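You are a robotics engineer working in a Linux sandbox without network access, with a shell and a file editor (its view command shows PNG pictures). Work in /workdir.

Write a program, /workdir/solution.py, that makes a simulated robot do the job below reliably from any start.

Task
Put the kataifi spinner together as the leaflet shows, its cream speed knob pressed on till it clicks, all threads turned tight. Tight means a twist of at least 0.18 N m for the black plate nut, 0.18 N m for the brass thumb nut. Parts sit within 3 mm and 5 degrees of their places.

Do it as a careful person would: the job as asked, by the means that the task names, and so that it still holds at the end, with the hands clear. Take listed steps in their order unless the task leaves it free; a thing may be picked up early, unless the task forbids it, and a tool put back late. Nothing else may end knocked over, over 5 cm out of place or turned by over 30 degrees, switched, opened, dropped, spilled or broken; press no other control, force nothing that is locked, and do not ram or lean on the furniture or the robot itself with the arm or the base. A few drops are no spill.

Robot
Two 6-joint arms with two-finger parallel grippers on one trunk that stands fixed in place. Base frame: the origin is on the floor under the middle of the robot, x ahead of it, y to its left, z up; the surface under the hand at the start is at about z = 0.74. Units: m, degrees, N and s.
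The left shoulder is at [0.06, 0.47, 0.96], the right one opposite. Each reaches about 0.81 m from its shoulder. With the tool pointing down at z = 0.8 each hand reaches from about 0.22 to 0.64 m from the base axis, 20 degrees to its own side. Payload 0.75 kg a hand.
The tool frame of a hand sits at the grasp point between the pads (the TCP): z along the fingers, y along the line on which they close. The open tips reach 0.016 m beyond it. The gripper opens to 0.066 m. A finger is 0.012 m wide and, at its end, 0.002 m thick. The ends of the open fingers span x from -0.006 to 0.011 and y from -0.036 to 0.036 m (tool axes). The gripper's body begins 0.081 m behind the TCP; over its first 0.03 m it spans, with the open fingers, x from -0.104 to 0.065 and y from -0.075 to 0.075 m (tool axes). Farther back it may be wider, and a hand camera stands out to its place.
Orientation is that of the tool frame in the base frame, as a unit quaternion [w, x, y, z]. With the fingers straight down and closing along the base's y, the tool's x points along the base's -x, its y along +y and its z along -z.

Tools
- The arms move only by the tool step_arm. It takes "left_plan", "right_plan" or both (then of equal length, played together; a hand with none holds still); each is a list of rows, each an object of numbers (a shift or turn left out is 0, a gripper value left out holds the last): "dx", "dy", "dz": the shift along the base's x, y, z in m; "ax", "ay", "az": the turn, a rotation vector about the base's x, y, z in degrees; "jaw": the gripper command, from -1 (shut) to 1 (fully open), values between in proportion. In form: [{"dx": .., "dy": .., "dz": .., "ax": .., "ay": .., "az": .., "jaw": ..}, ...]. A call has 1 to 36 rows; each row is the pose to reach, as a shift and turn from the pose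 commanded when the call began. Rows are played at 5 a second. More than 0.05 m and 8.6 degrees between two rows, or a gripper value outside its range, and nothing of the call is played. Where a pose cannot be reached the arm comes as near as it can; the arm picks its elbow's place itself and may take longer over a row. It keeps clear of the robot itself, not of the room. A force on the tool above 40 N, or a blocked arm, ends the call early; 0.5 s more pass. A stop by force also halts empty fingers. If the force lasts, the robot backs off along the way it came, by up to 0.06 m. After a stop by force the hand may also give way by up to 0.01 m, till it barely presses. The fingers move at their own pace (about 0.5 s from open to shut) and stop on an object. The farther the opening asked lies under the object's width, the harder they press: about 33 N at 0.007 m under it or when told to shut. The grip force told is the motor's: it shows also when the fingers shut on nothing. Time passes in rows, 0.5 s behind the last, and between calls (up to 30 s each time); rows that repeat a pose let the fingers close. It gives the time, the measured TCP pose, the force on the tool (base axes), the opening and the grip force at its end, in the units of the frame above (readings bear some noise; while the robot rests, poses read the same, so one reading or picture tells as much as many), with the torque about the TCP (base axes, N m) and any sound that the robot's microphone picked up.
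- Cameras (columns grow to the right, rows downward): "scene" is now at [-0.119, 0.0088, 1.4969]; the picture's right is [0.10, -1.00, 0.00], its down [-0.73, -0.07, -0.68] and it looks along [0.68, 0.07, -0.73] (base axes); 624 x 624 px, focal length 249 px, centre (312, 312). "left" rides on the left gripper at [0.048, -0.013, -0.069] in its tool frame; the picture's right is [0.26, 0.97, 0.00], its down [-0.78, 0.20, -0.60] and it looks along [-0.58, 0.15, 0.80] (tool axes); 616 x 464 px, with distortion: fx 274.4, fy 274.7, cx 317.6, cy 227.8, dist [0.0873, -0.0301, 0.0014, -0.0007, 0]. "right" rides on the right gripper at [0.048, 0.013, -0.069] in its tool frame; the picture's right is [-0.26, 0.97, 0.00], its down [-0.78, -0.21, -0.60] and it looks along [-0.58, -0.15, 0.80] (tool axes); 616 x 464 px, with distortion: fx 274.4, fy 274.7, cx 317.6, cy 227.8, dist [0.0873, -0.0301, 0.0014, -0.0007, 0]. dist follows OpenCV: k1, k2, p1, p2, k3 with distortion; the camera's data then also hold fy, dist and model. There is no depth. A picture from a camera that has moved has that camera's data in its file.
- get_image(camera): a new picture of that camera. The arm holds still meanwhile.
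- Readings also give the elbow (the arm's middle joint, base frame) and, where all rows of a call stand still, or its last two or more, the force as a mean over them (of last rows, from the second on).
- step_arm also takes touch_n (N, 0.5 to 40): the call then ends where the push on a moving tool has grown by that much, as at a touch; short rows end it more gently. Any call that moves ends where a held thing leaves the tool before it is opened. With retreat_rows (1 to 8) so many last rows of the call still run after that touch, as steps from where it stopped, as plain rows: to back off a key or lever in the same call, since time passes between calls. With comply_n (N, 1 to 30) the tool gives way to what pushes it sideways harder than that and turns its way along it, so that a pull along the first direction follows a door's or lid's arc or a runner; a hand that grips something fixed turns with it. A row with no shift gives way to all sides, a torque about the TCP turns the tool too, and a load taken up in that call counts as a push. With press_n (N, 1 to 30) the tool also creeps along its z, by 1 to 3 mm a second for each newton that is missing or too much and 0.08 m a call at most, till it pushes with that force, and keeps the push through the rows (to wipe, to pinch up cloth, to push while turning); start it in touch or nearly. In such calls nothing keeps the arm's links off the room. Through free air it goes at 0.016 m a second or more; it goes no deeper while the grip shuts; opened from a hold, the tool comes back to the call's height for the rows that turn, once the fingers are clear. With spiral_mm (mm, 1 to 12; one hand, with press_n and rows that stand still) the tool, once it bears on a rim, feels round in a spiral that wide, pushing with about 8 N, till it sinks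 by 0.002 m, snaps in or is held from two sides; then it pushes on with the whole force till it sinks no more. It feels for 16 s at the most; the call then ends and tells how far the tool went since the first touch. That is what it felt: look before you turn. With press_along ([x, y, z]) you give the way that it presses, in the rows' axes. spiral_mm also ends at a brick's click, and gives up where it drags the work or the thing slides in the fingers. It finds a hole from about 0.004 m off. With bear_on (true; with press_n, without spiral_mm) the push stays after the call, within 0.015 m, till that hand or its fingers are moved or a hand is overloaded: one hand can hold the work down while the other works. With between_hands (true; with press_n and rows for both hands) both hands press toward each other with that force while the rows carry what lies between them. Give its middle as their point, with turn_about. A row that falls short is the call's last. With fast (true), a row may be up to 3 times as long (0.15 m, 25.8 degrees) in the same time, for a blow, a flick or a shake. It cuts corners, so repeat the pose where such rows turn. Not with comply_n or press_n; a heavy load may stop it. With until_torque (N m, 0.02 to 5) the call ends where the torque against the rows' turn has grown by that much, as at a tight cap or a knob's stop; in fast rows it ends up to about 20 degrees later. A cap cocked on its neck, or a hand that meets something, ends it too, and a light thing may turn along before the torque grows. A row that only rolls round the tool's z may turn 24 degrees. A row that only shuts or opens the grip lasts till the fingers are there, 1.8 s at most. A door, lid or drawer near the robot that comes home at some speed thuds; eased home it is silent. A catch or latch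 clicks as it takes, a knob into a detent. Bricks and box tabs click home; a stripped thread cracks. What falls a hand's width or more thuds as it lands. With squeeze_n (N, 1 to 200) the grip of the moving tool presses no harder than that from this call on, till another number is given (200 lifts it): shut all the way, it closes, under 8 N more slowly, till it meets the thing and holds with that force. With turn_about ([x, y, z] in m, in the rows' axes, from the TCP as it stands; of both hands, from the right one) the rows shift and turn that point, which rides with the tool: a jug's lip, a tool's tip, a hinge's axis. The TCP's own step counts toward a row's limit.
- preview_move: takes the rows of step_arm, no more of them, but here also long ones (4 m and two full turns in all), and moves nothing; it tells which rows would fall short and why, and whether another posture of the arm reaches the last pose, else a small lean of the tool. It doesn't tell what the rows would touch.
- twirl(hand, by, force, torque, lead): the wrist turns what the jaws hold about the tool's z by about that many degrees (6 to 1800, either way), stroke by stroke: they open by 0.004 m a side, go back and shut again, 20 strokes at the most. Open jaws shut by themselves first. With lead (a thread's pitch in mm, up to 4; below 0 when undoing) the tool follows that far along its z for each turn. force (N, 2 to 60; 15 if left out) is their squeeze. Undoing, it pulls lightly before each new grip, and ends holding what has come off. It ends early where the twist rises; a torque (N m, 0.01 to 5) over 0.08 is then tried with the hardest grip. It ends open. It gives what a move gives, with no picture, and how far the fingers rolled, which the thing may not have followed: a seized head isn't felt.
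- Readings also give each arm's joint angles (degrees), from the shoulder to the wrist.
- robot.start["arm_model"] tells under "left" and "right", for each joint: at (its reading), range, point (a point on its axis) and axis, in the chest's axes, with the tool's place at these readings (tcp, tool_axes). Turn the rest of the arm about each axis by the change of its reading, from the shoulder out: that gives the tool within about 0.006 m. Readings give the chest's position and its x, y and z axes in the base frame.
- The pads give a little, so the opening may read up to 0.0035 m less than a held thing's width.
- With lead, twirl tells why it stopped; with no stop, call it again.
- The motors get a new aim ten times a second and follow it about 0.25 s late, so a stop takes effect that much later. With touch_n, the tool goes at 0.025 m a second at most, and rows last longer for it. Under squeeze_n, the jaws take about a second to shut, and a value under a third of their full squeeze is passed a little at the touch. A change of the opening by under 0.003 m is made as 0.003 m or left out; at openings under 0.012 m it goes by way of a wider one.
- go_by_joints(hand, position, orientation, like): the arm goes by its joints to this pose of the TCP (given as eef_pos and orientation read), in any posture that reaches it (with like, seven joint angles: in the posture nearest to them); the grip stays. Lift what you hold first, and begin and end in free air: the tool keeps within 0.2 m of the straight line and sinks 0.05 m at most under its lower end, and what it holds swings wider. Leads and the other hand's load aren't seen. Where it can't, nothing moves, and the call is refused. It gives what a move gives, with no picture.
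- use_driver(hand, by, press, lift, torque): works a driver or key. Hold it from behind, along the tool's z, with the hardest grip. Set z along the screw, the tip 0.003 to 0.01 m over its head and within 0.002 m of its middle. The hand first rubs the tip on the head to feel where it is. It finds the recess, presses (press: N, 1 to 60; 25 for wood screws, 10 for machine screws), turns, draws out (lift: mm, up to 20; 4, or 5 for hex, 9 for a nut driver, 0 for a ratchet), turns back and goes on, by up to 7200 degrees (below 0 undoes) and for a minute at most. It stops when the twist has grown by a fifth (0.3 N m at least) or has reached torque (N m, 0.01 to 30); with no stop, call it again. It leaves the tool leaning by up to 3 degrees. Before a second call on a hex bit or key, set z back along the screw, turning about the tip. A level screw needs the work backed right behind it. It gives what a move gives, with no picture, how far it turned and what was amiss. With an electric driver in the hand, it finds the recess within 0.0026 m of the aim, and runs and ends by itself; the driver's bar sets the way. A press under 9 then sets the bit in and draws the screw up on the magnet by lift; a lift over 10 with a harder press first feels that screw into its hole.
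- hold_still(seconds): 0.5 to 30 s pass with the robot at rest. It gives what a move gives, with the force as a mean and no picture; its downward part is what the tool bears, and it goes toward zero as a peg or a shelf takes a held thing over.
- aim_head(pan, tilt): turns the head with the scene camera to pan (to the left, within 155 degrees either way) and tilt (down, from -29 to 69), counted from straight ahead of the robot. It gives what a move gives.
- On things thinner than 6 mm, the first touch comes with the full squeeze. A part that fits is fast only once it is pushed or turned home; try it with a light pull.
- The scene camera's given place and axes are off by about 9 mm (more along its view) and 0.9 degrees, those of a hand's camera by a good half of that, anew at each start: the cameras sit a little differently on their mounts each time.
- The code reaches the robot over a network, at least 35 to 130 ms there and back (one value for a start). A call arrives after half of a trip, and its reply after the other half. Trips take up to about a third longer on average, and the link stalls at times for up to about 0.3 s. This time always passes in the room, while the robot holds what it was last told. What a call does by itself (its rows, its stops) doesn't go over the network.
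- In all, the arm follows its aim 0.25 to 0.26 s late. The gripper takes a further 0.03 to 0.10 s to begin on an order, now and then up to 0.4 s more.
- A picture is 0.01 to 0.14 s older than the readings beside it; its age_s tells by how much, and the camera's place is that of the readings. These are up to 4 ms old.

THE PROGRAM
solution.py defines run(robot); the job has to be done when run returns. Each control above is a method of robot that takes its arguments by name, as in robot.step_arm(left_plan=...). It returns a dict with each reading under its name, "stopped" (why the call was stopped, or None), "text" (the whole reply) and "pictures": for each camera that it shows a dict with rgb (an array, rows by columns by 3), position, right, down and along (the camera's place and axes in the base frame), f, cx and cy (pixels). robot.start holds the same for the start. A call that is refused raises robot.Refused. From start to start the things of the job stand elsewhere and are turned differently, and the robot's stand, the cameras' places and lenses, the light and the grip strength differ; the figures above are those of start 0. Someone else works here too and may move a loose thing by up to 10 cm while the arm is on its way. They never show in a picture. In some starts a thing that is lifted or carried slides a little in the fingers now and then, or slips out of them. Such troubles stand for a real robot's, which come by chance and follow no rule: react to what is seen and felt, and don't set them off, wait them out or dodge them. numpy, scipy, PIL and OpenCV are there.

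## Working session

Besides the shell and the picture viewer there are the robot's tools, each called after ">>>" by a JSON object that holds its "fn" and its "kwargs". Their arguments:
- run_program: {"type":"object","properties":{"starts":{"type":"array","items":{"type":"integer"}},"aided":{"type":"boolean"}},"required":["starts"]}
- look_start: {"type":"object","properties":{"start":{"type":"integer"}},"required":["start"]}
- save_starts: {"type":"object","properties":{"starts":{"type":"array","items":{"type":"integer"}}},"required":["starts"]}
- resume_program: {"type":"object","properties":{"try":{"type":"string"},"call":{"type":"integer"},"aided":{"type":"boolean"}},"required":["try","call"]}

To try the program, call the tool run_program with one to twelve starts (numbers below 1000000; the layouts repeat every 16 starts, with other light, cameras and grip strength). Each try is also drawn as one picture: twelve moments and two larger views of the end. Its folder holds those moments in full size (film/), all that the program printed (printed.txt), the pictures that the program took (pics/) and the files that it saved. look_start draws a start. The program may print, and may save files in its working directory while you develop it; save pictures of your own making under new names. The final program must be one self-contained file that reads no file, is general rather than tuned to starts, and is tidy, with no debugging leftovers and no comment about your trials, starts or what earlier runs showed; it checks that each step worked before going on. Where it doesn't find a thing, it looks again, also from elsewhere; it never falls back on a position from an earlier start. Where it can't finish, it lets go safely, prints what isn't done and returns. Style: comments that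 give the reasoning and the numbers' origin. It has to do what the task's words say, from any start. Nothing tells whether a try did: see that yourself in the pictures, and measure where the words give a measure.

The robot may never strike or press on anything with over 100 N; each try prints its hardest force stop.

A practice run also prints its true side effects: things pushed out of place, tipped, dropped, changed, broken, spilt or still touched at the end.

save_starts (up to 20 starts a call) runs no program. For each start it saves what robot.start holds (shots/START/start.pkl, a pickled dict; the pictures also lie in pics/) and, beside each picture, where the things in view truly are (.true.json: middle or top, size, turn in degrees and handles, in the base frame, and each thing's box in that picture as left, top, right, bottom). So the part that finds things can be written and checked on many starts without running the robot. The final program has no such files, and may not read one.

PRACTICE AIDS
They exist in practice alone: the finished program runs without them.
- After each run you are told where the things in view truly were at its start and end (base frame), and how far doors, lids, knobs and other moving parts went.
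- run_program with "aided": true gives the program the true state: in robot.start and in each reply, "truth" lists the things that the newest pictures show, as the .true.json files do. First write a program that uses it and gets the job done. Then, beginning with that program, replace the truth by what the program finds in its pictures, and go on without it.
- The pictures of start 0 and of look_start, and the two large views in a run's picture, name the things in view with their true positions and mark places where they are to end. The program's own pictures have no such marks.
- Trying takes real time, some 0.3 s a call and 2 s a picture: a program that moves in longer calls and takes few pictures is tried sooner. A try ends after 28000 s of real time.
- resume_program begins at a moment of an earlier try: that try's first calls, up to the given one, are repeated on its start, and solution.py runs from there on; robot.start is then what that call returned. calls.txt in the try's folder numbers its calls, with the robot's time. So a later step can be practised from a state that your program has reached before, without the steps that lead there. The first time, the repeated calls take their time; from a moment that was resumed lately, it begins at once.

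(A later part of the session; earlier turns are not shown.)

```bash
cd /workdir; cat src/c_shapes.py src/d_vision.py
```

```text
# ----------------------------------------------------------------------------
# Shapes. All sizes here are in mm and were measured in the cameras' pictures.
# A part's frame has its origin under its middle, z up and x along its length.
# ----------------------------------------------------------------------------

TABLE = 0.74


def hull(points):
    """A convex solid, as the normals and offsets of its faces."""
    faces = np.unique(ConvexHull(points).equations.round(9), axis=0)
    return faces[:, :-1], -faces[:, -1]


def placed(solids, T):
    return [(N @ T[:3, :3].T, d + N @ T[:3, :3].T @ T[:3, 3]) for N, d in solids]


def crosses(eye, points, solids, shrink=0.0):
    """Which of the sight lines from eye to the points pass through a solid."""
    hit = np.zeros(len(points), bool)
    for N, d in solids:
        a, b = N @ eye - d + shrink, points @ N.T - d + shrink
        with np.errstate(all="ignore"):
            t = a / (a - b)
        enter = np.where((a > 0) & (b < a), t, 0).max(1)
        leave = np.where((b > 0) & (b > a), t, 1).min(1)
        hit |= (enter < leave) & ~((a > 0) & (b > 0)).any(1)
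    return hit


class Shape:
    """A thing's edges, to be found in pictures, and the convex solids that it fills.

    An edge point has a tangent, the normals of the two faces that meet there, the
    radius by which it is rounded, and the colour of what lies inside it.
    """

    def __init__(self, colour=""):
        self.colour = colour
        self.edges, self.colours = np.zeros((0, 13)), np.zeros(0, str)
        self.solids, self.skin = [], np.zeros((0, 3))

    def edge(self, points, tangent, a, b, radius=0, colour=None):
        one = np.ones((len(points), 1))
        rows = np.c_[points * MM, one * tangent, one * a, one * b, one[:, 0] * radius * MM]
        self.edges = np.r_[self.edges, rows]
        self.colours = np.r_[self.colours, [self.colour if colour is None else colour] * len(points)]
        return self

    def line(self, p, q, a, b, radius=0, colour=None, n=None):
        p, q = np.array(p, float), np.array(q, float)
        n = n or int(np.clip(np.sqrt(norm(q - p) * 2), 2, 26))
        share = (np.arange(n) + 0.5) / n
        radius = np.interp(share, [0, 1], np.broadcast_to(radius, 2))
        return self.edge(p + share[:, None] * (q - p), unit(q - p), a, b, radius, colour)

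    def block(self, low, high, radius=0):
        """The solid of a box, without edges."""
        low, high = np.array(low) * MM, np.array(high) * MM
        N = np.r_[np.eye(3), -np.eye(3)]
        if radius:
            N = np.r_[N, [unit(np.roll([a * u, b * (3 - u), 0], k))
                          for k in range(3) for a in (-1, 1) for b in (-1, 1) for u in (1, 2)]]
        half = (high - low) / 2 - radius * MM
        self.solids.append((N, N @ (low + high) / 2 + np.abs(N) @ half + radius * MM))
        axes = [np.linspace(a, b, 2 + int((b - a) / 0.016)) for a, b in zip(low, high)]
        grid = np.stack(np.meshgrid(*axes), -1).reshape(-1, 3)
        self.skin = np.r_[self.skin, grid[((grid == low) | (grid == high)).any(1)]]
        return self

    def box(self, low, high, radius=0, foot=False):
        """A box with its edges. Those at its foot lie in shadow and are mostly left out."""
        middle, half = np.add(low, high) / 2, np.subtract(high, low) / 2 - radius
        for k in range(3):
            along = np.eye(3)[k] * max(half[k] - 1, 0.5)
            for a in (np.eye(3)[k - 1], -np.eye(3)[k - 1]):
                for b in (np.eye(3)[k - 2], -np.eye(3)[k - 2]):
                    if foot or a[2] + b[2] >= 0:
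                        centre = middle + (a + b) * half
                        self.line(centre - along, centre + along, a, b, radius)
        return self.block(low, high, radius)

    def rim(self, radius, z, at=(0, 0), up=1, rounding=0, colour=None):
        u = circle(int(np.clip(6 * np.sqrt(radius), 12, 60)))
        points = u * (radius - rounding) + [*at, z - up * rounding]
        return self.edge(points, np.cross(Z, u), up * Z, u, rounding, colour)

    def flank(self, radius, z0, z1, at=(0, 0), colour=None):
        """The outline of a cylinder, or of a cone if radius is a pair."""
        for a, b in ((X, Y), (Y, -X), (-X, -Y), (-Y, X)):
            self.line([*at, z0], [*at, z1], a, b, radius, colour)
        return self

    def drum(self, radius, z0, z1, at=(0, 0)):
        """The solid of a cylinder, without edges."""
        u = circle(16)
        self.solids.append((np.r_[u, [Z, -Z]], np.r_[u @ [*at, 0] + 0.985 * radius, z1, -z0] * MM))
        u = circle(int(np.clip(radius / 2, 6, 40)))
        for z in np.linspace(z0, z1, 2 + int((z1 - z0) / 16)):
            self.skin = np.r_[self.skin, (u * radius + [*at, z]) * MM]
        return self

    def hole(self, radius, z, at=(0, 0), colour="hole"):
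        u = circle(12)
        return self.edge(u * radius + [*at, z], np.cross(Z, u), Z, Z - 0.01 * u, 0, colour)

    def square_hole(self, side, z, colour="hole"):
        for u in (X, Y, -X, -Y):
            middle, v = z * Z + u * side / 2, np.cross(Z, u) * side * 0.38
            self.line(middle - v, middle + v, Z, Z - 0.01 * u, 0, colour, n=6)
        return self

    @property
    def middle(self):
        return (self.skin.min(0) + self.skin.max(0)) / 2

    def outline(self, eye):
        """Seen from eye: each edge's point, tangent, outward side, whether it shows at
        all, and whether it is a border of the thing rather than a crease in it."""
        P, T, A, B = (self.edges[:, k:k + 3] for k in (0, 3, 6, 9))
        radius, view = self.edges[:, 12:], eye - P
        facing_a, facing_b = (A * view).sum(1), (B * view).sum(1)
        across = view - T * (view * T).sum(1, keepdims=True)
        out = np.cross(T, unit(across))
        is_hole = (A * B).sum(1, keepdims=True) > 0.9
        out *= np.sign((out * np.where(is_hole, B - A, A + B)).sum(1, keepdims=True) + 1e-12)
        sine = np.minimum(radius / (norm(across)[:, None] + 1e-9), 0.99)
        points = P + radius * (out * np.sqrt(1 - sine**2) + unit(across) * sine)
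        border = facing_a * facing_b < 0
        crease = (radius[:, 0] == 0) & (facing_a > 0) & (facing_b > 0)
        return points, T, out, border | crease, border


def circle(n):
    t = (np.arange(n) + 0.5) * 2 * np.pi / n
    return np.c_[np.cos(t), np.sin(t), 0 * t]


BASE_TOP, POST_TOP, SPINDLE_TOP = 50, 151, 97.6
POSTS = (-140, 140)
SHAFT, SHAFT_TOP = (125, -72), 66
NOZZLE_HOLES = (-86, -61, -36, 36, 61, 86)
RACK_HOLES, RACK_TOP = (-90, -54, -18, 18, 54, 90), 38
NOZZLE_NECK = 34.2


def base_box():
    return Shape("teal").box([-159.5, -104.65, 0], [159.5, 104.65, BASE_TOP], 6)


def base_shape():
    s = base_box()
    for x in POSTS:
        s.flank(3.8, POST_TOP - 45, POST_TOP - 3, (x, 0), "").drum(4, BASE_TOP, POST_TOP, (x, 0))
        s.rim(3.8, POST_TOP, (x, 0), rounding=1.2, colour="")
    s.flank(3.8, 87, SPINDLE_TOP - 2, colour="").rim(3.8, SPINDLE_TOP, rounding=1.2, colour="")
    return s.block([-5, -5, BASE_TOP], [5, 5, 85.4]).drum(4, 85, SPINDLE_TOP)


def rack_shape():
    s = Shape("rack").box([-115, -24, 0], [115, 24, RACK_TOP])
    for x in RACK_HOLES:
        s.hole(4.1, RACK_TOP, (x, 0))
    return s


def round_shape(colour, radius, height, top=0, foot=0):
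    """A cylinder whose upper and lower rims are rounded by top and foot."""
    s = Shape(colour).rim(radius, height, rounding=top).rim(radius, 0, up=-1, rounding=foot)
    return s.flank(radius, foot, height - top).drum(radius, 0, height)


def plate_shape():
    s = round_shape("copper", 105, 6).square_hole(10.8, 22)
    return s.rim(16.3, 22, rounding=2, colour="").flank(16.3, 8, 20, colour="").drum(16.3, 6, 22)


def sleeve_shape():
    return Shape().rim(11, 62, colour="steel").hole(4.45, 62).flank(10.9, 5, 62).drum(11, 0, 62)


def nozzle_shape():
    s = Shape("brass").rim(7.1, 48, rounding=3.5).rim(7.1, 34.2, up=-1).flank(7.1, 34.2, 44.5)
    s.flank(3.75, 12, 33).flank((1.15, 3.75), 0, 12).rim(1.2, 0, up=-1, rounding=0.7)
    return s.drum(7, 34, 48).drum(3.7, 9, 34).drum(2, 0, 9)


def bar_shape():
    s = Shape("steel").box([-155, -20, 0], [155, 20, 10])
    for x in POSTS + NOZZLE_HOLES:
        s.hole(4.4 if x in POSTS else 4.0, 10, (x, 0))
    return s


def hopper_shape():
    s = Shape("white").block([-155, -26, 0], [155, 26, 14])
    for k in (-1, 1):
        s.block([-100, 24 * k - 2, 14], [100, 24 * k + 2, 56]).block([98 * k - 2, -26, 14], [98 * k + 2, 26, 56])
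        s.line([-99, 26 * k, 56], [99, 26 * k, 56], Z, k * Y).line([100 * k, -25, 56], [100 * k, 25, 56], Z, k * X)
        s.line([-94, 22 * k, 56], [94, 22 * k, 56], Z, -k * Y).line([96 * k, -20, 56], [96 * k, 20, 56], Z, -k * X)
        s.hole(4.4, 14, (140 * k, 0)).line([155 * k, -25, 14], [155 * k, 25, 14], Z, k * X)
        for y in (-26, 26):
            s.line([102 * k, y, 14], [154 * k, y, 14], Z, np.sign(y) * Y)
    for x in NOZZLE_HOLES:
        s.hole(8.8, 14, (x, 0))
    return s


def lid_shape():
    s = Shape("teal").box([-100, -26, 6.3], [100, 26, 10]).block([-95, -21, 0], [95, 21, 6])
    s.colour = ""
    return s.box([-21, -7, 10], [21, 7, 28], 2)


BASE_BOX = base_box()
SHAPES = {
    "base": base_shape(),
    "rack": rack_shape(),
    "hub": round_shape("black", 22, 14).square_hole(10.8, 14, ""),
    "plate": plate_shape(),
    "plate nut": round_shape("black", 14.8, 17.7, 4.3, 2),
    "sleeve": sleeve_shape(),
    "bar": bar_shape(),
    "nozzle": nozzle_shape(),
    "hopper": hopper_shape(),
    "thumb nut": round_shape("brass", 13.3, 23.2, 3.8, 2.1),
    "lid": lid_shape(),
    "knob": round_shape("cream", 15.7, 20, 4.3, 2.2),
}


def finger_corners(opening, side):
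    """The corners of a finger's blade and of its knuckle, in the tool's frame."""
    blade = [[x, y, 16] for x in (-2.1, 7.7) for y in (0, 2.5)]
    blade += [[x, y, -45] for x, inner in ((-24, 5.5), (20.5, 9)) for y in (inner, 29)]
    profile = ((17, 12, -33), (29, 15, -50), (35, 15, -64), (35, 15, -80), (-35, 6, -80), (-24, 6, -45))
    knuckle = [[x, y, z] for x, inner, z in profile for y in (inner, 34)]
    return [(np.array(c) * MM + opening / 2 * Y) * [1, side, 1] for c in (blade, knuckle)]


def finger_solids(opening):
    return [hull(c) for side in (-1, 1) for c in finger_corners(opening, side)]


# ----------------------------------------------------------------------------
# Pictures. A pose is found by fitting a shape's edges to the edges in a picture.
# ----------------------------------------------------------------------------


def drawn_mount(hand):
    """The hand camera in the tool's frame, as the robot's description gives it."""
    s = SIDE[hand]
    axes = [[0.256 * s, -0.7757, -0.5769], [0.9667, 0.2054 * s, 0.1528 * s], [0, -0.5967, 0.8024]]
    return pose([0.0478, -0.0126 * s, -0.069], Rotation.from_matrix(axes).as_matrix())


def chroma(rgb):
    """Red and blue against green, and the brightness, as logarithms: shade changes only the last."""
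    log = np.log(rgb + 6.0)
    return log[..., 0] - log[..., 1], log[..., 2] - log[..., 1], log[..., 1]


WOOD = np.array([0.28, -0.41, 4.75])  # the table's chroma under a middling light


def ramp(x, zero, one):
    return np.clip((x - zero) / (one - zero), 0, 1)


class View:
    """One picture, with its camera's true pose as far as that is known."""

    def __init__(self, picture):
        self.image = cv2.GaussianBlur(np.asarray(picture["rgb"], np.float32), (0, 0), 0.6)
        self.K = np.array([[picture["f"], 0, picture["cx"]],
                           [0, picture.get("fy", picture["f"]), picture["cy"]], [0, 0, 1]])
        self.dist = np.array(picture.get("dist", [0] * 5), float)
        axes = np.c_[picture["right"], picture["down"], picture["along"]]
        self.camera = pose(picture["position"], Rotation.from_matrix(axes).as_matrix())
        self.blocked = np.zeros(self.image.shape[:2], np.uint8)
        self.wood = WOOD

    def pixels(self, U):
        """Where points, given in the camera's axes, lie in the picture."""
        depth = np.maximum(U[..., 2], 1e-4)
        x, y = U[..., 0] / depth, U[..., 1] / depth
        r = np.minimum(x * x + y * y, 2.6)  # the lens's polynomial folds over beyond the corners
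        k1, k2, p1, p2 = self.dist[:4]
        scale = 1 + k1 * r + k2 * r * r
        u = x * scale + 2 * p1 * x * y + p2 * (r + 2 * x * x)
        v = y * scale + p1 * (r + 2 * y * y) + 2 * p2 * x * y
        return np.stack([u, v], -1) * np.diag(self.K)[:2] + self.K[:2, 2]

    def rays(self, pixels):
        """The pixels' directions in the camera's axes, with a depth of one."""
        pixels = np.array(pixels, float).reshape(-1, 1, 2)
        xy = cv2.undistortPointsIter(pixels, self.K, self.dist, None, None, (3, 12, 1e-9))[:, 0]
        return np.c_[xy, np.ones(len(xy))]

    def grid(self, step):
        height, width = self.blocked.shape
        return np.stack(np.meshgrid(np.arange(0, width, step), np.arange(0, height, step)), -1) + (step - 1) / 2

    def sample(self, image, pixels, how=cv2.INTER_LINEAR, outside=0):
        at = (pixels[None] if pixels.ndim == 2 else pixels).astype(np.float32)
        values = cv2.remap(image, at[..., 0], at[..., 1], how, borderValue=outside)
        return values[0] if pixels.ndim == 2 else values

    def free(self, pixels):
        return self.sample(self.blocked, pixels, cv2.INTER_NEAREST, 1) == 0

    def block(self, solids):
        """Marks what these solids, given in the camera's axes, hide."""
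        grid = self.grid(4)
        hidden = crosses(np.zeros(3), self.rays(grid), solids).reshape(grid.shape[:2]).astype(np.uint8)
        hidden = cv2.resize(hidden, self.blocked.shape[::-1], interpolation=cv2.INTER_NEAREST)
        self.blocked = cv2.dilate(hidden, np.ones((5, 5), np.uint8))

    def likeness(self, colour, rgb):
        """From 0 to 1: how well these pixels fit one of the job's colours."""
        if colour == "finger":
            return sigmoid((85 - rgb.max(-1)) / 8)
        # All is reckoned against the table's wood, which takes out the camera's colour cast.
        red, blue, light = (c - w for c, w in zip(chroma(rgb), self.wood))
        teal = ramp(-red, 0.33, 0.52)
        grey = (1 - teal) * ramp(blue - red, 0.08, 0.33)
        return {
            "": lambda: np.ones(red.shape),
            "wood": lambda: ramp(np.hypot(red, 0.7 * blue), 0.2, 0.12) * ramp(light, -1.1, -0.7),
            "teal": lambda: teal,
            "black": lambda: np.maximum(grey * ramp(-light, 0.0, 0.35), ramp(-light, 0.9, 1.2)),
            "grey": lambda: grey,
            "steel": lambda: grey * ramp(light, -0.7, -0.35),
            "white": lambda: grey * ramp(light, -0.5, 0.0),
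            "cream": lambda: (1 - teal) * ramp(blue - red + light, 0.25, 0.6) * ramp(blue - red, 0.05, 0.18),
            "copper": lambda: ramp(red, 0.18, 0.3) * ramp(blue, -0.5, -0.3),
            "rack": lambda: ramp(red + blue, 0.08, 0.18) * ramp(blue, -0.1, -0.02) * ramp(red, 0, 0.08),
            "brass": lambda: ramp(-blue - 0.3 * np.maximum(red, 0), 0.12, 0.35),
        }[colour]()

    def judge(self, colour, border, inside, outside):
        """How well a step from inside to outside fits an edge of this colour."""
        if colour == "hole":
            return outside.sum(-1) < inside.sum(-1)
        if colour == "":
            return np.ones(inside.shape[:2])
        within, beyond = self.likeness(colour, inside), self.likeness(colour, outside)
        if colour == "finger":
            return within * (outside.sum(-1) > 1.25 * inside.sum(-1)) * sigmoid((outside.max(-1) - 55) / 8)
        if colour == "white":
            return within * (inside.sum(-1) > outside.sum(-1))
        if colour in ("cream", "steel"):  # their upright faces are as dull as the wood
            return np.maximum(within, 0.3) * (1 - 0.7 * border * beyond)
        return within * (1 - border * beyond)

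    def find_edges(self, shape, T, reach, hiding=()):
        """Searches reach pixels across each edge of shape, whose pose in the camera is T.

        Returns the edge points that should show, and for each the image line that
        was found (as a plane through the camera) and its weight, 0 if there is none.
        """
        points, tangents, outward, shows, border = shape.outline(inv(T)[:3, 3])
        U = apply(T, points)
        i = np.flatnonzero(shows & (U[:, 2] > 0.015) & (norm(U[:, :2]) < 1.5 * U[:, 2]))
        i = i[~crosses(np.zeros(3), U[i], placed(shape.solids, T) + list(hiding), 0.8 * MM)]
        i = i[self.free(self.pixels(U[i]))] if len(i) else i
        if not len(i):
            return i, np.zeros((0, 3)), np.zeros(0)
        U, at = U[i], self.pixels(U[i])
        along = unit(self.pixels(U + 1e-4 * tangents[i] @ T[:3, :3].T) - at)
        across = along[:, ::-1] * [-1, 1]
        across *= np.sign(((self.pixels(U + 1e-4 * outward[i] @ T[:3, :3].T) - at) * across).sum(1) + 1e-15)[:, None]
        steps = np.arange(-reach - 3, reach + 3.1, 0.5)
        track = at[:, None] + steps[:, None] * across[:, None]
        profile = sum(self.sample(self.image, track + k * along[:, None]) for k in (-1, 0, 1)) / 3
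        inner = (track > 2).all(-1) & (track < np.array(self.blocked.shape[::-1]) - 3).all(-1)
        clear = self.free(track) & inner
        steps, slope = steps[6:-6], norm(profile[:, 7:-5] - profile[:, 5:-7])
        score = slope * (1 - 0.5 * (steps / reach) ** 2) * (clear[:, 1:-11] & clear[:, 11:-1])
        for colour in set(shape.colours[i]):
            k = shape.colours[i] == colour
            score[k] *= self.judge(colour, border[i][k, None], profile[k, 1:-11], profile[k, 11:-1])
        score[:, 1:-1] *= (slope[:, 1:-1] >= slope[:, 2:]) & (slope[:, 1:-1] > slope[:, :-2])
        rows, best = np.arange(len(i)), score[:, 1:-1].argmax(1) + 1
        a, b, c = (slope[rows, best + k] for k in (-1, 0, 1))
        shift = steps[best] + np.clip(0.25 * (a - c) / np.minimum(a - 2 * b + c, -1e-6), -0.25, 0.25)
        found = at + shift[:, None] * across
        planes = np.cross(self.rays(found), self.rays(found + along))
        strength = score[rows, best]
        # A step of 2.5 grey levels is above the grain; one of 15 is as sure as any.
        return i, planes / norm(planes[:, :2])[:, None], (strength > 2.5) * np.minimum(strength / 15, 1)


def wood_in(views):
    """The chroma of the table's top, which fills most of what these views show of its plane."""
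    samples = []
    for view in views:
        pixels = view.grid(8).reshape(-1, 2)
        rays = view.rays(pixels) @ view.camera[:3, :3].T
        x = view.camera[0, 3] + rays[:, 0] * (TABLE - view.camera[2, 3]) / np.minimum(rays[:, 2], -1e-3)
        pixels = pixels[view.free(pixels) & (x > 0.26) & (x < 0.68)]
        samples.append(np.stack(chroma(view.sample(view.image, pixels)), -1))
    samples = np.concatenate(samples)
    return np.median(samples[(samples[:, 0] > -0.05) & (samples[:, 1] < -0.12)], 0)


class Fit:
    """A pose fitted to pictures. Each sighting is the shape, a view, its camera's pose in
    the frame in which the pose is wanted, and the solids in that frame that may hide it.

    spread is the covariance of the first guess, in the shape's own axes. Afterwards
    share tells how many of the total edge points in sight were found where they should be.
    """

    def __init__(self, guess, spread, sightings, reaches):
        self.pose, prior = guess, np.linalg.inv(spread)
        for reach in reaches:
            found = [view.find_edges(shape, inv(camera) @ self.pose, reach, placed(hiding, inv(camera)))
                     for shape, view, camera, hiding in sightings]
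            width = max(0.45, reach / 4)
            for _ in range(4):
                miss, J, weight = map(np.concatenate, zip(*(
                    self.misses(shape, view, inv(camera) @ self.pose, *edges)
                    for (shape, view, camera, _), edges in zip(sightings, found))))
                robust = weight / (1 + (miss / width) ** 2) ** 2 / width**2
                self.information = J.T @ (robust[:, None] * J)
                slope = J.T @ (robust * miss) + prior @ change(inv(guess) @ self.pose)
                self.pose = self.pose @ nudge(-np.linalg.solve(self.information + prior, slope))
        self.count = int(((np.abs(miss) < 1) & (weight > 0)).sum())
        self.total, self.share = len(miss), self.count / max(len(miss), 1)

    @staticmethod
    def misses(shape, view, T, index, planes, weight):
        """How many pixels each edge point lies off its line, and how that changes with the pose."""
        points = shape.outline(inv(T)[:3, 3])[0][index]
        U = apply(T, points)
        miss = (U * planes).sum(1) / U[:, 2]
        slope = (planes - miss[:, None] * Z) / U[:, 2:] @ T[:3, :3]
        return view.K[0, 0] * miss, view.K[0, 0] * np.c_[slope, np.cross(points, slope)], weight


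def spread_of(shift, rotation):
    """A covariance from standard deviations in mm and degrees, one or three of each."""
    return np.diag(np.r_[np.broadcast_to(shift, 3) * MM, np.radians(np.broadcast_to(rotation, 3))] ** 2)


def carry_over(T):
    """Turns a small change, given in the axes of T, into the axes in which T is given."""
    R = T[:3, :3]
    return np.block([[R, np.cross(T[:3, 3], R.T).T], [np.zeros((3, 3)), R]])


def cover_teal(view, guess, spread, rng):
    """The base's pose in the camera at which its box covers most teal and least else."""
    # About 20 samples along the base, out to half a metre from where it should be.
    step = int(np.clip(view.K[0, 0] * 0.016 / norm(guess[:3, 3]), 3, 14))
    pixels = view.grid(step).reshape(-1, 2)
    pixels = pixels[norm(pixels - view.pixels(guess[:3, 3])) < 31 * step]
    pixels = pixels[view.free(pixels)]
    gain = view.likeness("teal", view.sample(view.image, pixels)) - 0.5
    rays = view.rays(pixels).astype(np.float32)
    corners = np.array([[-158, -103, 0], [158, 103, BASE_TOP - 1]]) * MM

    def covered(x):
        T = inv(guess @ nudge(x))
        low, high = ((corners - T[:3, 3]).astype(np.float32)[:, None] / (rays @ T[:3, :3].T.astype(np.float32) + 1e-9))
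        return gain[np.maximum(np.minimum(low, high).max(1), 0) < np.maximum(low, high).min(1)].sum()

    mean, prior = np.zeros(6), np.linalg.inv(spread)
    scatter = spread
    for _ in range(6):
        trials = np.r_[[mean], rng.multivariate_normal(mean, scatter, 160)]
        scores = [covered(x) - 0.3 * x @ prior @ x for x in trials]
        best = trials[np.argsort(scores)[-16:]]
        mean, scatter = best[-4:].mean(0), np.cov(best.T) + 0.15 * scatter
    return guess @ nudge(mean)
```

```bash
cd /workdir; cat src/e_calib.py src/f_parts.py; wc -l runs/022_*/dbg.txt; ls runs/022_start0
```

```text
# ----------------------------------------------------------------------------
# Calibration. The hands lie degrees off their readings, and the holes leave
# 0.4 mm of play. So each camera first finds its place from the fingers in its
# picture, and each arm its joints' errors from views of the spinner's base.
# ----------------------------------------------------------------------------


def finger_edges(opening):
    """The three sharp edges of each finger that its camera sees against the table."""
    s = Shape("finger")
    for side in (-1, 1):
        def at(x, y, z):
            return [x, side * (y + opening / MM / 2), z]

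        s.line(at(-3.4, 0.36, 12.3), at(-23.87, 6.0, -45), -X, -side * Y, n=22)
        s.line(at(0.2, 0, 16), at(4.8, 0, 16), Z, -side * Y, n=5)
        s.line(at(8.24, 3.61, 13.2), at(17.13, 21.83, -30), unit(np.array([0, side, 0.42])), unit(np.array([1, 0, 0.2])), n=22)
    return s


class Eye:
    """A hand's camera."""

    def __init__(self, arm):
        self.arm = arm
        self.mount = drawn_mount(arm.hand)
        self.wood = WOOD

    def look(self, picture=None):
        arm = self.arm
        view = View(picture or arm.link.call("get_image", camera=arm.hand)["pictures"][arm.hand])
        view.eye, view.read, view.opening = self, arm.read_joints(), arm.opening
        self.locate(view)
        view.block([(N, d + MM) for N, d in placed(finger_solids(view.opening), inv(self.mount))])
        return view

    def locate(self, view):
        view.tool = self.arm.forward(view.read + self.arm.offsets)
        view.camera, view.wood = view.tool @ self.mount, self.wood

    def find_mount(self, views):
        """Fits the camera's place to the fingers; views of two openings tell their distance."""
        drawn = drawn_mount(self.arm.hand)
        # The description's "half of 9 mm and 0.9 degrees, more along the view".
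        spread = carry_over(drawn) @ spread_of([3.5, 3.5, 7], 0.35) @ carry_over(drawn).T
        guess, reaches = inv(drawn), (40, 30, 20, 12, 8, 5, 3, 2)
        masks = [view.blocked for view in views]
        for view in views:
            view.blocked = np.zeros_like(view.blocked)
        fit = Fit(guess, spread, [(finger_edges(v.opening), v, np.eye(4), ()) for v in views], reaches)
        for view, mask in zip(views, masks):
            view.blocked = mask
        if fit.share > 0.4:
            self.mount = inv(fit.pose)
            # The fingers' measured edges are good to about 0.2 mm themselves.
            in_tool = np.linalg.inv(fit.information + np.linalg.inv(spread)) + spread_of(0.2, 0.05)
            self.mount_found = self.mount
            self.mount_spread = carry_over(fit.pose) @ in_tool @ carry_over(fit.pose).T
        return fit.share > 0.4


class Calibration:
    """A least squares fit of both arms' errors to views of things that lie flat on the table.

    An arm has 18 unknowns: its joints' offsets, its root's pose and its camera's mount.
    A thing has three: its place and its turn.
    """

    def __init__(self, eyes):
        self.eyes, self.things, self.sightings = eyes, [], []
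        joints = np.diag([1.5, 1.5, 1.5, 4, 4, 4]) ** 2  # degrees: "mostly 2 to 6" at the hand
        self.spread = block_diag(*(block for eye in eyes for block in (joints, spread_of(3, 0.4), eye.mount_spread)))
        self.prior, self.x = np.linalg.inv(self.spread), np.zeros(36)

    def add_thing(self, thing):
        spread = np.diag([0.02, 0.02, np.radians(3)]) ** 2
        self.prior, self.spread = block_diag(self.prior, np.linalg.inv(spread)), block_diag(self.spread, spread)
        self.x = np.r_[self.x, 0, 0, 0]
        self.things.append((thing, thing.pose))

    def predict(self, view, number):
        """A thing's pose in the camera, its change with the unknowns, and the view's own scatter."""
        arm, k, thing = view.eye.arm, 18 * self.eyes.index(view.eye), self.things[number][0]
        points, axes, tool = chain(arm.hand, view.read + arm.offsets)
        T, root = inv(arm.root @ tool @ view.eye.mount) @ thing.pose, inv(thing.pose) @ arm.root
        J, carry = np.zeros((6, len(self.x))), carry_over(inv(T))
        J[:, k:k + 6] = -carry_over(root) @ np.radians(np.c_[np.cross(points, axes), axes].T)
        J[:, k + 6:k + 12] = -carry_over(root @ pose(shoulder(arm.hand)))
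        J[:, k + 12:k + 18] = -carry
        J[[0, 1, 5], 36 + 3 * number + np.arange(3)] = 1
        return T, J, carry @ spread_of(0.25, 0.04) @ carry.T

    def add_base_view(self, view, rng):
        """Takes in the base's box, which is thing 0; its thin posts could still be mistaken."""
        guess, J, own = self.predict(view, 0)
        spread = J @ self.spread @ J.T + 16 * own
        if np.trace(spread[:3, :3]) > (4 * MM) ** 2:
            guess = cover_teal(view, guess, spread, rng)
        fit = Fit(guess, 4 * spread, [(BASE_BOX, view, np.eye(4), ())], (16, 10, 6, 3, 2))
        if fit.share < 0.5 or fit.count < 25:
            return False
        self.sightings.append((view, 0, BASE_BOX, view.find_edges(BASE_BOX, fit.pose, 2)))
        for width in (100, 30, 10, 3, 1, 1):
            self.solve(width)
        return True

    def refine(self, views, reaches, shapes=None):
        """Searches all things' edges anew in all views, ever nearer to where they should be."""
        for reach in reaches:
            self.sightings = []
            for view in views:
                view.eye.locate(view)
                hiding = [placed(thing.solids, inv(view.camera)) for thing, _ in self.things]
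                for number, (thing, _) in enumerate(self.things):
                    shape, T = shapes[number] if shapes else thing.shape, inv(view.camera) @ thing.pose
                    if norm(T[:3, 3]) < 0.55:
                        edges = view.find_edges(shape, T, reach, sum(hiding[:number] + hiding[number + 1:], []))
                        if (edges[2] > 0).sum() > max(10, 0.4 * len(edges[2])):
                            self.sightings.append((view, number, shape, edges))
            for _ in range(3):
                self.solve(max(0.45, reach / 4))
        for view in views:
            view.eye.locate(view)

    def solve(self, width):
        """One step of the fit; edges more than width pixels off count ever less."""
        H, slope = self.prior.copy(), self.prior @ self.x
        for view, number, shape, edges in self.sightings:
            T, J, own = self.predict(view, number)
            miss, K, weight = Fit.misses(shape, view, T, *edges)
            robust = weight / (1 + (miss / width) ** 2) ** 2  # for edges good to a pixel
            information = K.T @ (robust[:, None] * K)
            through = J.T @ np.linalg.inv(np.eye(6) + information @ own)
            H, slope = H + through @ information @ J, slope + through @ K.T @ (robust * miss)
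        self.spread = np.linalg.inv(H)
        self.x = self.x - self.spread @ slope
        for eye, x in zip(self.eyes, self.x[:36].reshape(2, 3, 6)):
            origin = pose(shoulder(eye.arm.hand))
            eye.arm.offsets, eye.arm.root = x[0].copy(), origin @ nudge(x[1]) @ inv(origin)
            eye.mount = eye.mount_found @ nudge(x[2])
        for (thing, guess), x in zip(self.things, self.x[36:].reshape(-1, 3)):
            thing.pose = guess @ flat(x[0], x[1], 0, np.degrees(x[2]))


# ----------------------------------------------------------------------------
# Finding the parts. Pictures are laid over one another as a plan of the table,
# in which a part's colour and outline suggest places; its edges then confirm them.
# ----------------------------------------------------------------------------

CELL = 2.5 * MM
LYING_NOZZLE = pose([-0.024, 0, 0.0022], turn(82 * Y))  # it rests on its tip and its head's rim
LYING_SLEEVE = pose([-0.031, 0, 0.011], turn(90 * Y))

# For each kind: the colour and the height (mm) of what shows from above, its pose at
# rest, and the turns (degrees) at which that looks different.
RESTS = {
    "rack": [("rack", 38, np.eye(4), range(0, 180, 3))],
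    "plate": [("copper", 6, np.eye(4), [0])],
    "bar": [("steel", 10, np.eye(4), range(0, 180, 3))],
    "hopper": [("grey", 18, np.eye(4), range(0, 180, 3))],
    "lid": [("teal", 10, np.eye(4), range(0, 180, 4))],
    "hub": [("black", 12, np.eye(4), [0])],
    "plate nut": [("black", 13, np.eye(4), [0])],
    "knob": [("cream", 18, np.eye(4), [0])],
    "sleeve": [("steel", 62, np.eye(4), [0]), ("steel", 18, LYING_SLEEVE, range(0, 180, 10))],
    "thumb nut": [("brass", 14, np.eye(4), [0])],
    "nozzle": [("brass", 6, LYING_NOZZLE, range(0, 360, 12))],
}
COUNTS = {"sleeve": 2, "thumb nut": 2, "nozzle": 6}


class Part:
    def __init__(self, kind, T):
        self.kind, self.shape, self.pose = kind, SHAPES[kind], T
        self.berth = None  # where it was put
        self.fast = False  # whether it is seen home, and tight if it has to be
        self.home = None  # where it has to go back to

    @property
    def fitted(self):
        return self.berth is not None and self.berth.seat is not None

    @property
    def middle(self):
        return apply(self.pose, self.shape.middle)

    @property
    def top(self):
        return apply(self.pose, self.shape.skin[:, 2].max() * Z)

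    @property
    def solids(self):
        return placed(self.shape.solids, self.pose)


def resting_spread(part, shift, rotation):
    """A part's covariance from deviations along and about the room's axes."""
    carry = carry_over(inv(part.pose) @ pose(part.middle))
    return carry @ spread_of(shift, rotation) @ carry.T


def levelled(T, rest):
    """The pose rest, shifted and turned on its level surface so as to come nearest to T."""
    return pose([*T[:2, 3], rest[2, 3]], turn(yaw_of(T @ inv(rest)) * Z) @ rest[:3, :3])


def sharpness(view, points, camera=None):
    """How well a view, or one like it from this camera, shows the points from above."""
    camera = view.camera if camera is None else camera
    U = apply(inv(camera), points)
    steepness = np.maximum(camera[2, 3] - points[..., 2], 0) / norm(U)
    return steepness**4 / norm(U) ** 2 * view.free(view.pixels(U)) * (norm(U[..., :2]) < 1.5 * U[..., 2])


def plan_view(views, colour, xs, ys, z):
    """How like this colour each cell at height z is, and whether any view shows it."""
    cells = np.stack(np.meshgrid(xs, ys, [z], indexing="ij"), -1)[:, :, 0]
    total, weights = np.zeros((2, len(xs), len(ys)), np.float32)
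    for view in views:
        weight, pixels = sharpness(view, cells), view.pixels(apply(inv(view.camera), cells))
        total += weight * view.likeness(colour, view.sample(view.image, pixels))
        weights += weight
    return total / (weights + 1e-6), (weights > 0.2).astype(np.float32)


def colour_at(views, colour, point, half):
    """How like this colour a level square around point is."""
    xs, ys = (c + np.linspace(-half, half, 7) for c in point[:2])
    return plan_view(views, colour, xs, ys, point[2])[0].mean()


def square_turn(part, view):
    """The turn of a part's square hole: the direction that most of the edges there share."""
    u = np.stack(np.meshgrid(*[np.linspace(-9, 9, 61) * MM] * 2, [0]), -1)[:, :, 0]
    patch = view.sample(view.image, view.pixels(apply(inv(view.camera), u + part.top))).sum(-1)
    slope = np.gradient(patch, axis=1) + 1j * np.gradient(patch, axis=0)
    return np.degrees(np.angle((slope**4 / (np.abs(slope) ** 2 + 1e-6))[norm(u) < 9 * MM].sum())) / 4


def suggestions(kind, views, low, high, floor):
    """Where a part of this kind may rest on a surface at height floor, with a score each."""
    xs, ys = (np.arange(a, b, CELL) for a, b in zip(low, high))
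    found = []
    for colour, level, rest, yaws in RESTS[kind]:
        likeness, seen = plan_view(views, colour, xs, ys, floor + level * MM)
        n = int(norm(apply(rest, SHAPES[kind].skin)[:, :2]).max() / CELL) + 5
        below = np.stack(np.meshgrid(*[np.arange(-n, n + 1) * CELL] * 2, [-0.01], indexing="ij"), -1)
        outline = crosses(50 * Z, below.reshape(-1, 3), placed(SHAPES[kind].solids, rest))
        outline = outline.reshape(2 * n + 1, -1).astype(np.float32)
        best, best_yaw = np.zeros((2, *seen.shape))
        # What is out of sight counts for a third, so that a part can be half hidden.
        likeness = likeness * seen + 0.33 * (1 - seen)
        for yaw in yaws:
            inside = cv2.warpAffine(outline, cv2.getRotationMatrix2D((n, n), yaw, 1), outline.shape)
            around = cv2.dilate(inside, cv2.getStructuringElement(cv2.MORPH_ELLIPSE, (7, 7))) - inside
            score = cv2.filter2D(likeness, -1, inside / inside.sum() - around / around.sum())
            best_yaw, best = np.where(score > best, yaw, best_yaw), np.maximum(score, best)
        cells = np.stack(np.meshgrid(xs, ys, indexing="ij"), -1)
        for _ in range(COUNTS.get(kind, 1) + 8):
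            i, j = np.unravel_index(best.argmax(), best.shape)
            if best[i, j] > 0.25:
                found.append((best[i, j], Part(kind, flat(xs[i], ys[j], floor, best_yaw[i, j]) @ rest)))
            along, across = np.moveaxis(np.abs((cells - cells[i, j]) @ turn(best_yaw[i, j] * Z)[:2, :2]), -1, 0)
            best[(along < max(0.8 * n * CELL, 0.02)) & (across < 0.02)] = 0
    return found


def fit_part(part, views, hiding, shift=4, rotation=5, least=0.1):
    """Fits a resting part to the views that show it best; None if none is worth least."""
    def worth(view):
        points = apply(part.pose, part.shape.edges[::3, :3])
        U = apply(inv(view.camera), points + 0.002 * Z)
        shown = view.free(view.pixels(U)) & (U[:, 2] > 0.02) & ~crosses(view.camera[:3, 3], points, hiding, 2 * MM)
        ray = view.camera[:3, 3] - part.middle
        return shown.mean() ** 2 * ray[2] / norm(ray) ** 2

    ranked = sorted(((worth(view), view) for view in views), key=lambda pair: -pair[0])[:3]
    views = [view for value, view in ranked if value > max(0.35 * ranked[0][0], least)]
    if not views:
        return None
    pixel = norm(views[0].camera[:3, 3] - part.middle) / views[0].K[0, 0]
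    reach = np.clip(2 * shift * MM / pixel, 4, 30)
    reaches = np.geomspace(reach, 2, 3 + int(reach / 6)).round()
    spread = resting_spread(part, [shift, shift, 0.8], [0.3, 0.3, rotation])
    return Fit(part.pose, spread, [(part.shape, view, view.camera, hiding) for view in views], reaches)


def overlap(a, b):
    """Whether two parts would have to share their room."""
    return any(((apply(p.pose, np.r_[p.shape.skin, [p.shape.middle]]) @ N.T - d).max(1) < -2 * MM).any()
               for p, q in ((a, b), (b, a)) for N, d in q.solids)


def find_parts(kind, count, views, known, low, high, floor=TABLE):
    """Up to count parts of a kind that the views show, other than the known ones."""
    hiding = [solid for part in known for solid in part.solids]
    scored = []
    for score, part in suggestions(kind, views, low, high, floor):
        if any(overlap(part, other) for other in known):
            continue
        trials = [part]
        if kind == "nozzle":  # its two ends are alike in the coarse plan
            trials.append(Part(kind, pose(part.middle) @ spin(180 * Z) @ pose(-part.middle) @ part.pose))
        fits = [fit for fit in (fit_part(trial, views, hiding, 8 if kind == "hopper" else 4) for trial in trials) if fit]
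        if fits:
            fit = max(fits, key=lambda f: f.share)
            part.pose, part.score = fit.pose, (score, fit.share)
            scored.append((score * fit.share, part))
    found = []
    for score, part in sorted(scored, key=lambda pair: -pair[0]):
        if score > (0.22 if kind == "hopper" else 0.3) and len(found) < count and not any(overlap(part, other) for other in found):
            found.append(part)
    return found
  636 runs/022_start0/dbg.txt
  118 runs/022_start12/dbg.txt
  462 runs/022_start5/dbg.txt
  439 runs/022_start7/dbg.txt
 1655 total
calls.txt
dbg.txt
film
film.png
log.pkl
pics
printed.txt
solution.py
```

```bash
cd /workdir; grep -v '^   base\|^   confirm' runs/022_start0/dbg.txt | cut -c1-230 | sed -n 1,140p
```

```text
choose hub 1.7 ('left', 'hub', 'direct')
pick hub left 1.7 lean 20 cam low [-16.  37.  99. -26.  51. 117.] 60
   closed 0.0426 32.9 [ 0.5  1.2  0.4 -0.4  0.1  0.1]
   in hand 30 0.62 35 [-1.4  0.1  1.1 -0.1  1.6  0.1]
   in hand 31 0.65 37 [ 0.2  0.1 -0.5 -0.   0.3 -0. ]
== over hub call 114 t 194.9 view 32
      at [-0.3  0.3 50.   0.2  0.   0.1] [-12.5, 9.3, -0.7]
      at [-2.3 -2.  50.1 -0.4  0.5  0.1] [-0.7, 1.0, 2.3]
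   >> 116 202.8 step_arm the left tool went since the first touch: [-0.0016, 0.0018, -0.0473] | stopped in row 2 (left hand): it sank and bears again, or is held from two sides; the commanded pose is now the measured one
      at [-1.2 -2.  -0.4 -0.9  1.1 -0.1] [2.5, -1.4, 3.3]
   in hand 32 0.44 24 [ 0.4  0.   1.  -0.4  0.1  0.2]
      at [-1.1 -2.1 -1.5 -1.1  0.7 -0.1] [2.5, -1.4, 3.3]
== after hub call 120 t 206.9 view 33
   BASE MOVED
   SEAT hub 33 0.74 42 [-0.5 -0.2 -0.6  0.1 -0.2  0.1] TRUE(1,1,50.0) tilt 0 yaw -1 base [0.529, 0.078],-91.0
== after hub call 124 t 210.0 view 34
choose plate 1.6 ('left', 'plate', 'direct')
pick plate left 1.6 lean 15 cam low [ 2. 43. 83. -4. 39. 13.] 49
   closed 0.0315 32.8 [-0.4  0.9  0.2 -0.4 -0.1  0.1]
   in hand 36 0.93 39 [ 0.6 -0.4 -2.1 -0.  -0.9  0.1]
   in hand 37 0.88 37 [ 0.2 -0.1 -0.3  0.1  0.1  0.1]
== over plate call 145 t 242.2 view 38
      at [ 0.   0.6 36.3  0.2 -0.1 -0. ] [7.2, -6.7, -3.3]
      at [-0.6  1.  32.4  0.2 -0.1 -0. ] [6.4, -3.7, -2.8]
   >> 147 247.4 step_arm the left tool went since the first touch: [-0.0005, 0.0007, -0.0134] | stopped in row 2 (left hand): it sank and bears again, or is held from two sides; the commanded pose is now the measured one
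      at [-1.2 -0.2  8.6 -0.3 -0.4  0. ] [7.7, -5.8, 2.3]
      at [-1.2 -0.2  8.5 -0.4 -0.4  0. ] [9.8, -7.9, 2.8]
   >> 149 251.8 step_arm the left tool went since the first touch: [-0.0002, 0.0002, -0.0067] | stopped in row 2 (left hand): it sank and bears again, or is held from two sides; the commanded pose is now the measured one
      at [-1.4 -0.3  1.7 -0.9 -0.9 -0. ] [0.8, -0.7, 1.9]
      at [-1.4 -0.3  1.7 -0.9 -0.9 -0. ] [3.7, -2.5, 2.4]
   >> 151 270.1 step_arm the left tool went since the first touch: [0.0, 0.0, -0.0004]
      at [-1.4 -0.6  1.3 -1.2 -1.3  0.6] [-13.3, 14.8, 2.8]
   in hand 38 0.54 22 [ 0.4  0.2 -1.   0.2  2.5  0.1]
      at [-2.3  0.3  2.2  0.3  0.7  0.5] [-13.3, 14.8, 2.8]
== after plate call 155 t 274.0 view 39
   BASE MOVED
   SEAT plate 39 0.67 57 [ 0.1 -0.7  0.8  0.2  0.6 -0.1] TRUE(0,0,64.0) tilt 0 yaw -6 base [0.529, 0.078],-91.0
== after plate call 159 t 277.4 view 40
choose plate nut 1.3 ('left', 'plate nut', 'direct')
pick plate nut left 1.3 lean 20 cam low [ 21.  26. 122. -28.  43. 133.] 46
   closed 0.0288 32.7 [ 0.2  0.7  0.1 -0.2  0.1 -0.1]
   in hand 42 1.0 12 [-0.5  0.  -0.3  0.   0.1 -0. ]
   in hand 43 0.83 10 [ 0.1 -0.   0.   0.   0.3 -0. ]
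== over plate nut call 187 t 314.7 view 44
      at [-0.4 -0.7 14.1 -0.2  0.1 -0.1] [2.7, -1.1, 3.3]
      at [-0.4  0.2  9.4 -0.2  0.1 -0.2] [1.9, -1.5, 3.8]
   >> 189 333.1 step_arm the left tool went since the first touch: [-0.0002, 0.0003, -0.0006]
      at [-0.1 -0.9  6.4 -2.8  0.6 -0.6] [12.8, -12.6, 6.3]
   in hand 44 0.62 8 [-0.2  0.1 -0.  -0.   0.3  0. ]
      at [ 0.1 -1.   6.4 -2.5  0.6 -0.6] [12.8, -12.6, 6.3]
== after plate nut call 193 t 336.4 view 45
   SEAT plate nut 45 0.81 17 [-0.4  0.  -0.6 -0.1  0.6  0. ] TRUE(0,0,93.0) tilt 0 yaw -14 base [0.529, 0.078],-91.0
tighten plate nut left 140 lean 25
      stroke 0 14 [-0.1  0.2 -2.2] 0.0281 0.12 False
      stroke 140 14 [-2.  -0.1 -3.3] 0.0288 0.12 False
      stroke 280 14 [-1.6  0.2 -3.5] 0.0288 0.16 False
      stroke 420 14 [-1.6 -0.1 -2.8] 0.0281 0.14 False
      stroke 560 14 [-1.7  0.4 -3.4] 0.0288 0.14 False
      stroke 700 14 [-1.5 -0.1 -3. ] 0.0288 0.16 False
      stroke 840 14 [-1.6 -0.  -2.9] 0.0283 0.18 False
   BASE MOVED
   SEAT plate nut 46 0.75 15 [ 0.  -0.1 -1.   0.3  0.  -0. ] TRUE(0,0,90.0) tilt 0 yaw 85 base [0.529, 0.078],-91.0
== trouble call 240 t 438.1 view 47
TROUBLE the plate nut is not yet down and tight
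   SEAT plate nut 47 0.71 10 [-0.1 -0.1 -0.7  0.   0.  -0. ] TRUE(0,0,90.0) tilt 0 yaw 85 base [0.529, 0.078],-91.0
tighten plate nut left 140 lean 25
      stroke 0 14 [-1.7 -0.7 -2.3] 0.0288 0.2 False
      stroke 140 14 [-0.9  0.2 -1.1] 0.0288 0.13 False
      stroke 280 14 [-0.8  0.5 -1. ] 0.0283 0.16 False
      stroke 420 14 [-1.1  0.2 -1. ] 0.0288 0.22 False
      stroke 560 14 [-0.4  0.3 -1.1] 0.029 0.15 False
      stroke 700 14 [-0.5  0.1 -1.1] 0.0283 0.15 False
      stroke 840 14 [-0.2  0.1 -1. ] 0.0288 0.18 False
   SEAT plate nut 48 0.77 17 [ 0.2 -0.2 -0.5  0.  -0.  -0. ] TRUE(0,0,87.0) tilt 0 yaw -178 base [0.529, 0.078],-91.0
== trouble call 290 t 546.8 view 49
TROUBLE the plate nut is not yet down and tight
   BASE MOVED
   SEAT plate nut 49 0.95 20 [ 0.2  0.2  0.1  0.3 -0.2  0. ] TRUE(0,0,87.0) tilt 0 yaw -178 base [0.529, 0.078],-91.0
tighten plate nut left 140 lean 25
      stroke 0 14 [-0.2  1.  -1.4] 0.029 0.15 False
   >> 307 578.5 step_arm stopped in row 15 (left hand): the torque grew by the amount asked; the commanded pose is now the measured one
      stroke 140 7 [-0.7  0.2 -0.9] 0.0283 -0.46 True
   >> 313 586.2 step_arm stopped in row 5 (left hand): the torque grew by the amount asked; the commanded pose is now the measured one
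      stroke 210 1 [-1.3 -1.6 -3.6] 0.0283 -0.56 True
   SEAT plate nut 50 0.82 18 [-0.3 -0.4 -0.9 -0.1  0.  -0. ] TRUE(0,0,86.0) tilt 0 yaw -26 base [0.529, 0.078],-91.0
== after plate nut call 320 t 594.1 view 51
choose sleeve 0.0 ('left', 'sleeve', 'direct')
pick sleeve left 0.0 lean 10 cam low [-34.  18. 123. -12.  45. 134.] 38
   closed 0.0196 32.5 [0.3 0.7 0.4 0.  0.  0.1]
   in hand 53 0.9 27 [ 0.2 -0.1 -0.1 -0.1 -0.2  0. ]
   in hand 54 0.9 27 [ 0.  -0.   0.1 -0.1  0.1  0. ]
== over sleeve call 342 t 620.9 view 55
      at [  0.5  -0.  103.7  -0.1  -0.    0.1] [1.5, -0.1, 4.1]
      at [ 0.4 -0.4 99.4 -0.1 -0.   0.2] [1.1, -0.4, 3.7]
      at [-0.7  0.3 18.6 -0.2  0.2 -0.4] [1.7, -0.3, 2.6]
      at [-0.8  0.1 15.6 -0.3  0.2 -0.4] [1.7, -1.0, 4.0]
   >> 346 653.9 step_arm the left tool went since the first touch: [0.0013, -0.0006, -0.0006]
      at [-0.5 -0.8 -0.6  0.5 -0.5 -0.6] [3.8, 3.4, 9.7]
   in hand 55 0.53 16 [ 0.4  0.  -0.8  0.1 -0.6 -0. ]
      at [-0.4 -0.8  0.2  0.4  0.1 -0.6] [3.8, 3.4, 9.7]
== after sleeve call 350 t 659.0 view 56
   SEAT sleeve 56 0.72 33 [-0.  -0.2  0.2  0.   0.2  0. ] TRUE(-140,1,50.0) tilt 0 yaw 22 base [0.529, 0.078],-91.0
== after sleeve call 354 t 662.4 view 57
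choose sleeve 2.6 ('left', 'sleeve', 'direct')
pick sleeve left 2.6 lean 45 cam low [ -37.   26.  127.   53.   57. -149.] 38
   closed 0.0196 33.2 [ 0.3 -0.7  0.4  0.3 -0.1 -0.2]
   in hand 59 0.63 22 [ 0.1 -0.1 -0.1  0.2 -0.2 -0.2]
   in hand 60 0.64 23 [-0.2  0.  -0.   0.1  1.4 -0.1]
== over sleeve call 376 t 693.4 view 61
      at [ -0.2  -0.8 102.3  -0.2  -0.    0.1] [3.1, -4.0, 3.1]
      at [ 0.4  0.1 99.4 -0.1 -0.1  0.1] [2.0, -2.2, 4.2]
      at [ 0.6 -0.2 21.5  0.4 -0.4 -0.4] [1.6, -1.3, 4.5]
      at [ 0.6  0.2 20.1  0.7 -0.4 -0.5] [3.6, -2.8, 4.0]
   >> 380 726.9 step_arm the left tool went since the first touch: [-0.0019, 0.0017, -0.0008]
      at [ 1.8 -0.6 -0.7  2.  -1.3 -1.5] [0.5, -1.7, 9.0]
   in hand 61 0.49 17 [ 0.8  0.  -0.3 -0.2  0.   0.2]
      at [ 1.3 -1.2 -1.2  2.1 -1.1 -1.5] [0.5, -1.7, 9.0]
== after sleeve call 384 t 732.0 view 62
   BASE MOVED
   SEAT sleeve 62 0.85 39 [ 1.  -0.  -1.1  0.4  0.1  0. ] TRUE(140,1,50.0) tilt 0 yaw -38 base [0.527, 0.079],-92.0
== after sleeve call 388 t 738.6 view 63
choose bar 10.7 ('right', 'bar', 'aside')
pick bar right 4.5 lean 10 cam low [ 42.  45.  79. -10.  49.  52.] 48
   closed 0.0396 33.2 [ 0.9  0.2  0.9 -0.1  0.3  0.2]
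   in hand 65 0.93 89 [-0.   0.1 -0.3  0.1 -0.6  0. ]
   in hand 66 0.93 89 [ 0.1  0.  -0.  -0.1  0.   0. ]
== over bar call 414 t 780.1 view 67
      at [ 1.8 -0.4  2.8 -0.2 -0.4 -0.1] [-7.9, -15.6, -0.2]
      at [ 0.7 -0.   0.3 -0.1 -0.2 -0.1] [-6.4, -12.2, 0.3]
   in hand 67 0.93 89 [-0.   0.  -0.  -0.1 -0.   0. ]
      at [ 0.7 -0.1  0.3 -0.1 -0.2 -0.1] [-6.4, -12.2, 0.3]
== after bar call 419 t 784.4 view 68
choose bar 1.3 ('left', 'bar', 'direct')
pick bar left 1.7 lean 25 cam low [-51.  32. 101. -31.  31.  64.] 56
   closed 0.0396 32.5 [-0.7 -0.   0.7  0.2 -0.2  0.4]
   in hand 70 0.84 80 [ 0.1 -0.2 -0.4  0.   0.2  0.2]
   in hand 71 0.79 75 [-0.8  0.1  1.  -0.1 -0.1  0.1]
== over bar call 452 t 828.1 view 72
      at [ 1.  -0.5 41.7 -0.1 -0.2 -0.2] [18.9, -11.7, -2.9]
      at [ 0.9 -0.8 39.3 -0.1 -0.3 -0.2] [18.3, -12.5, -1.1]
```

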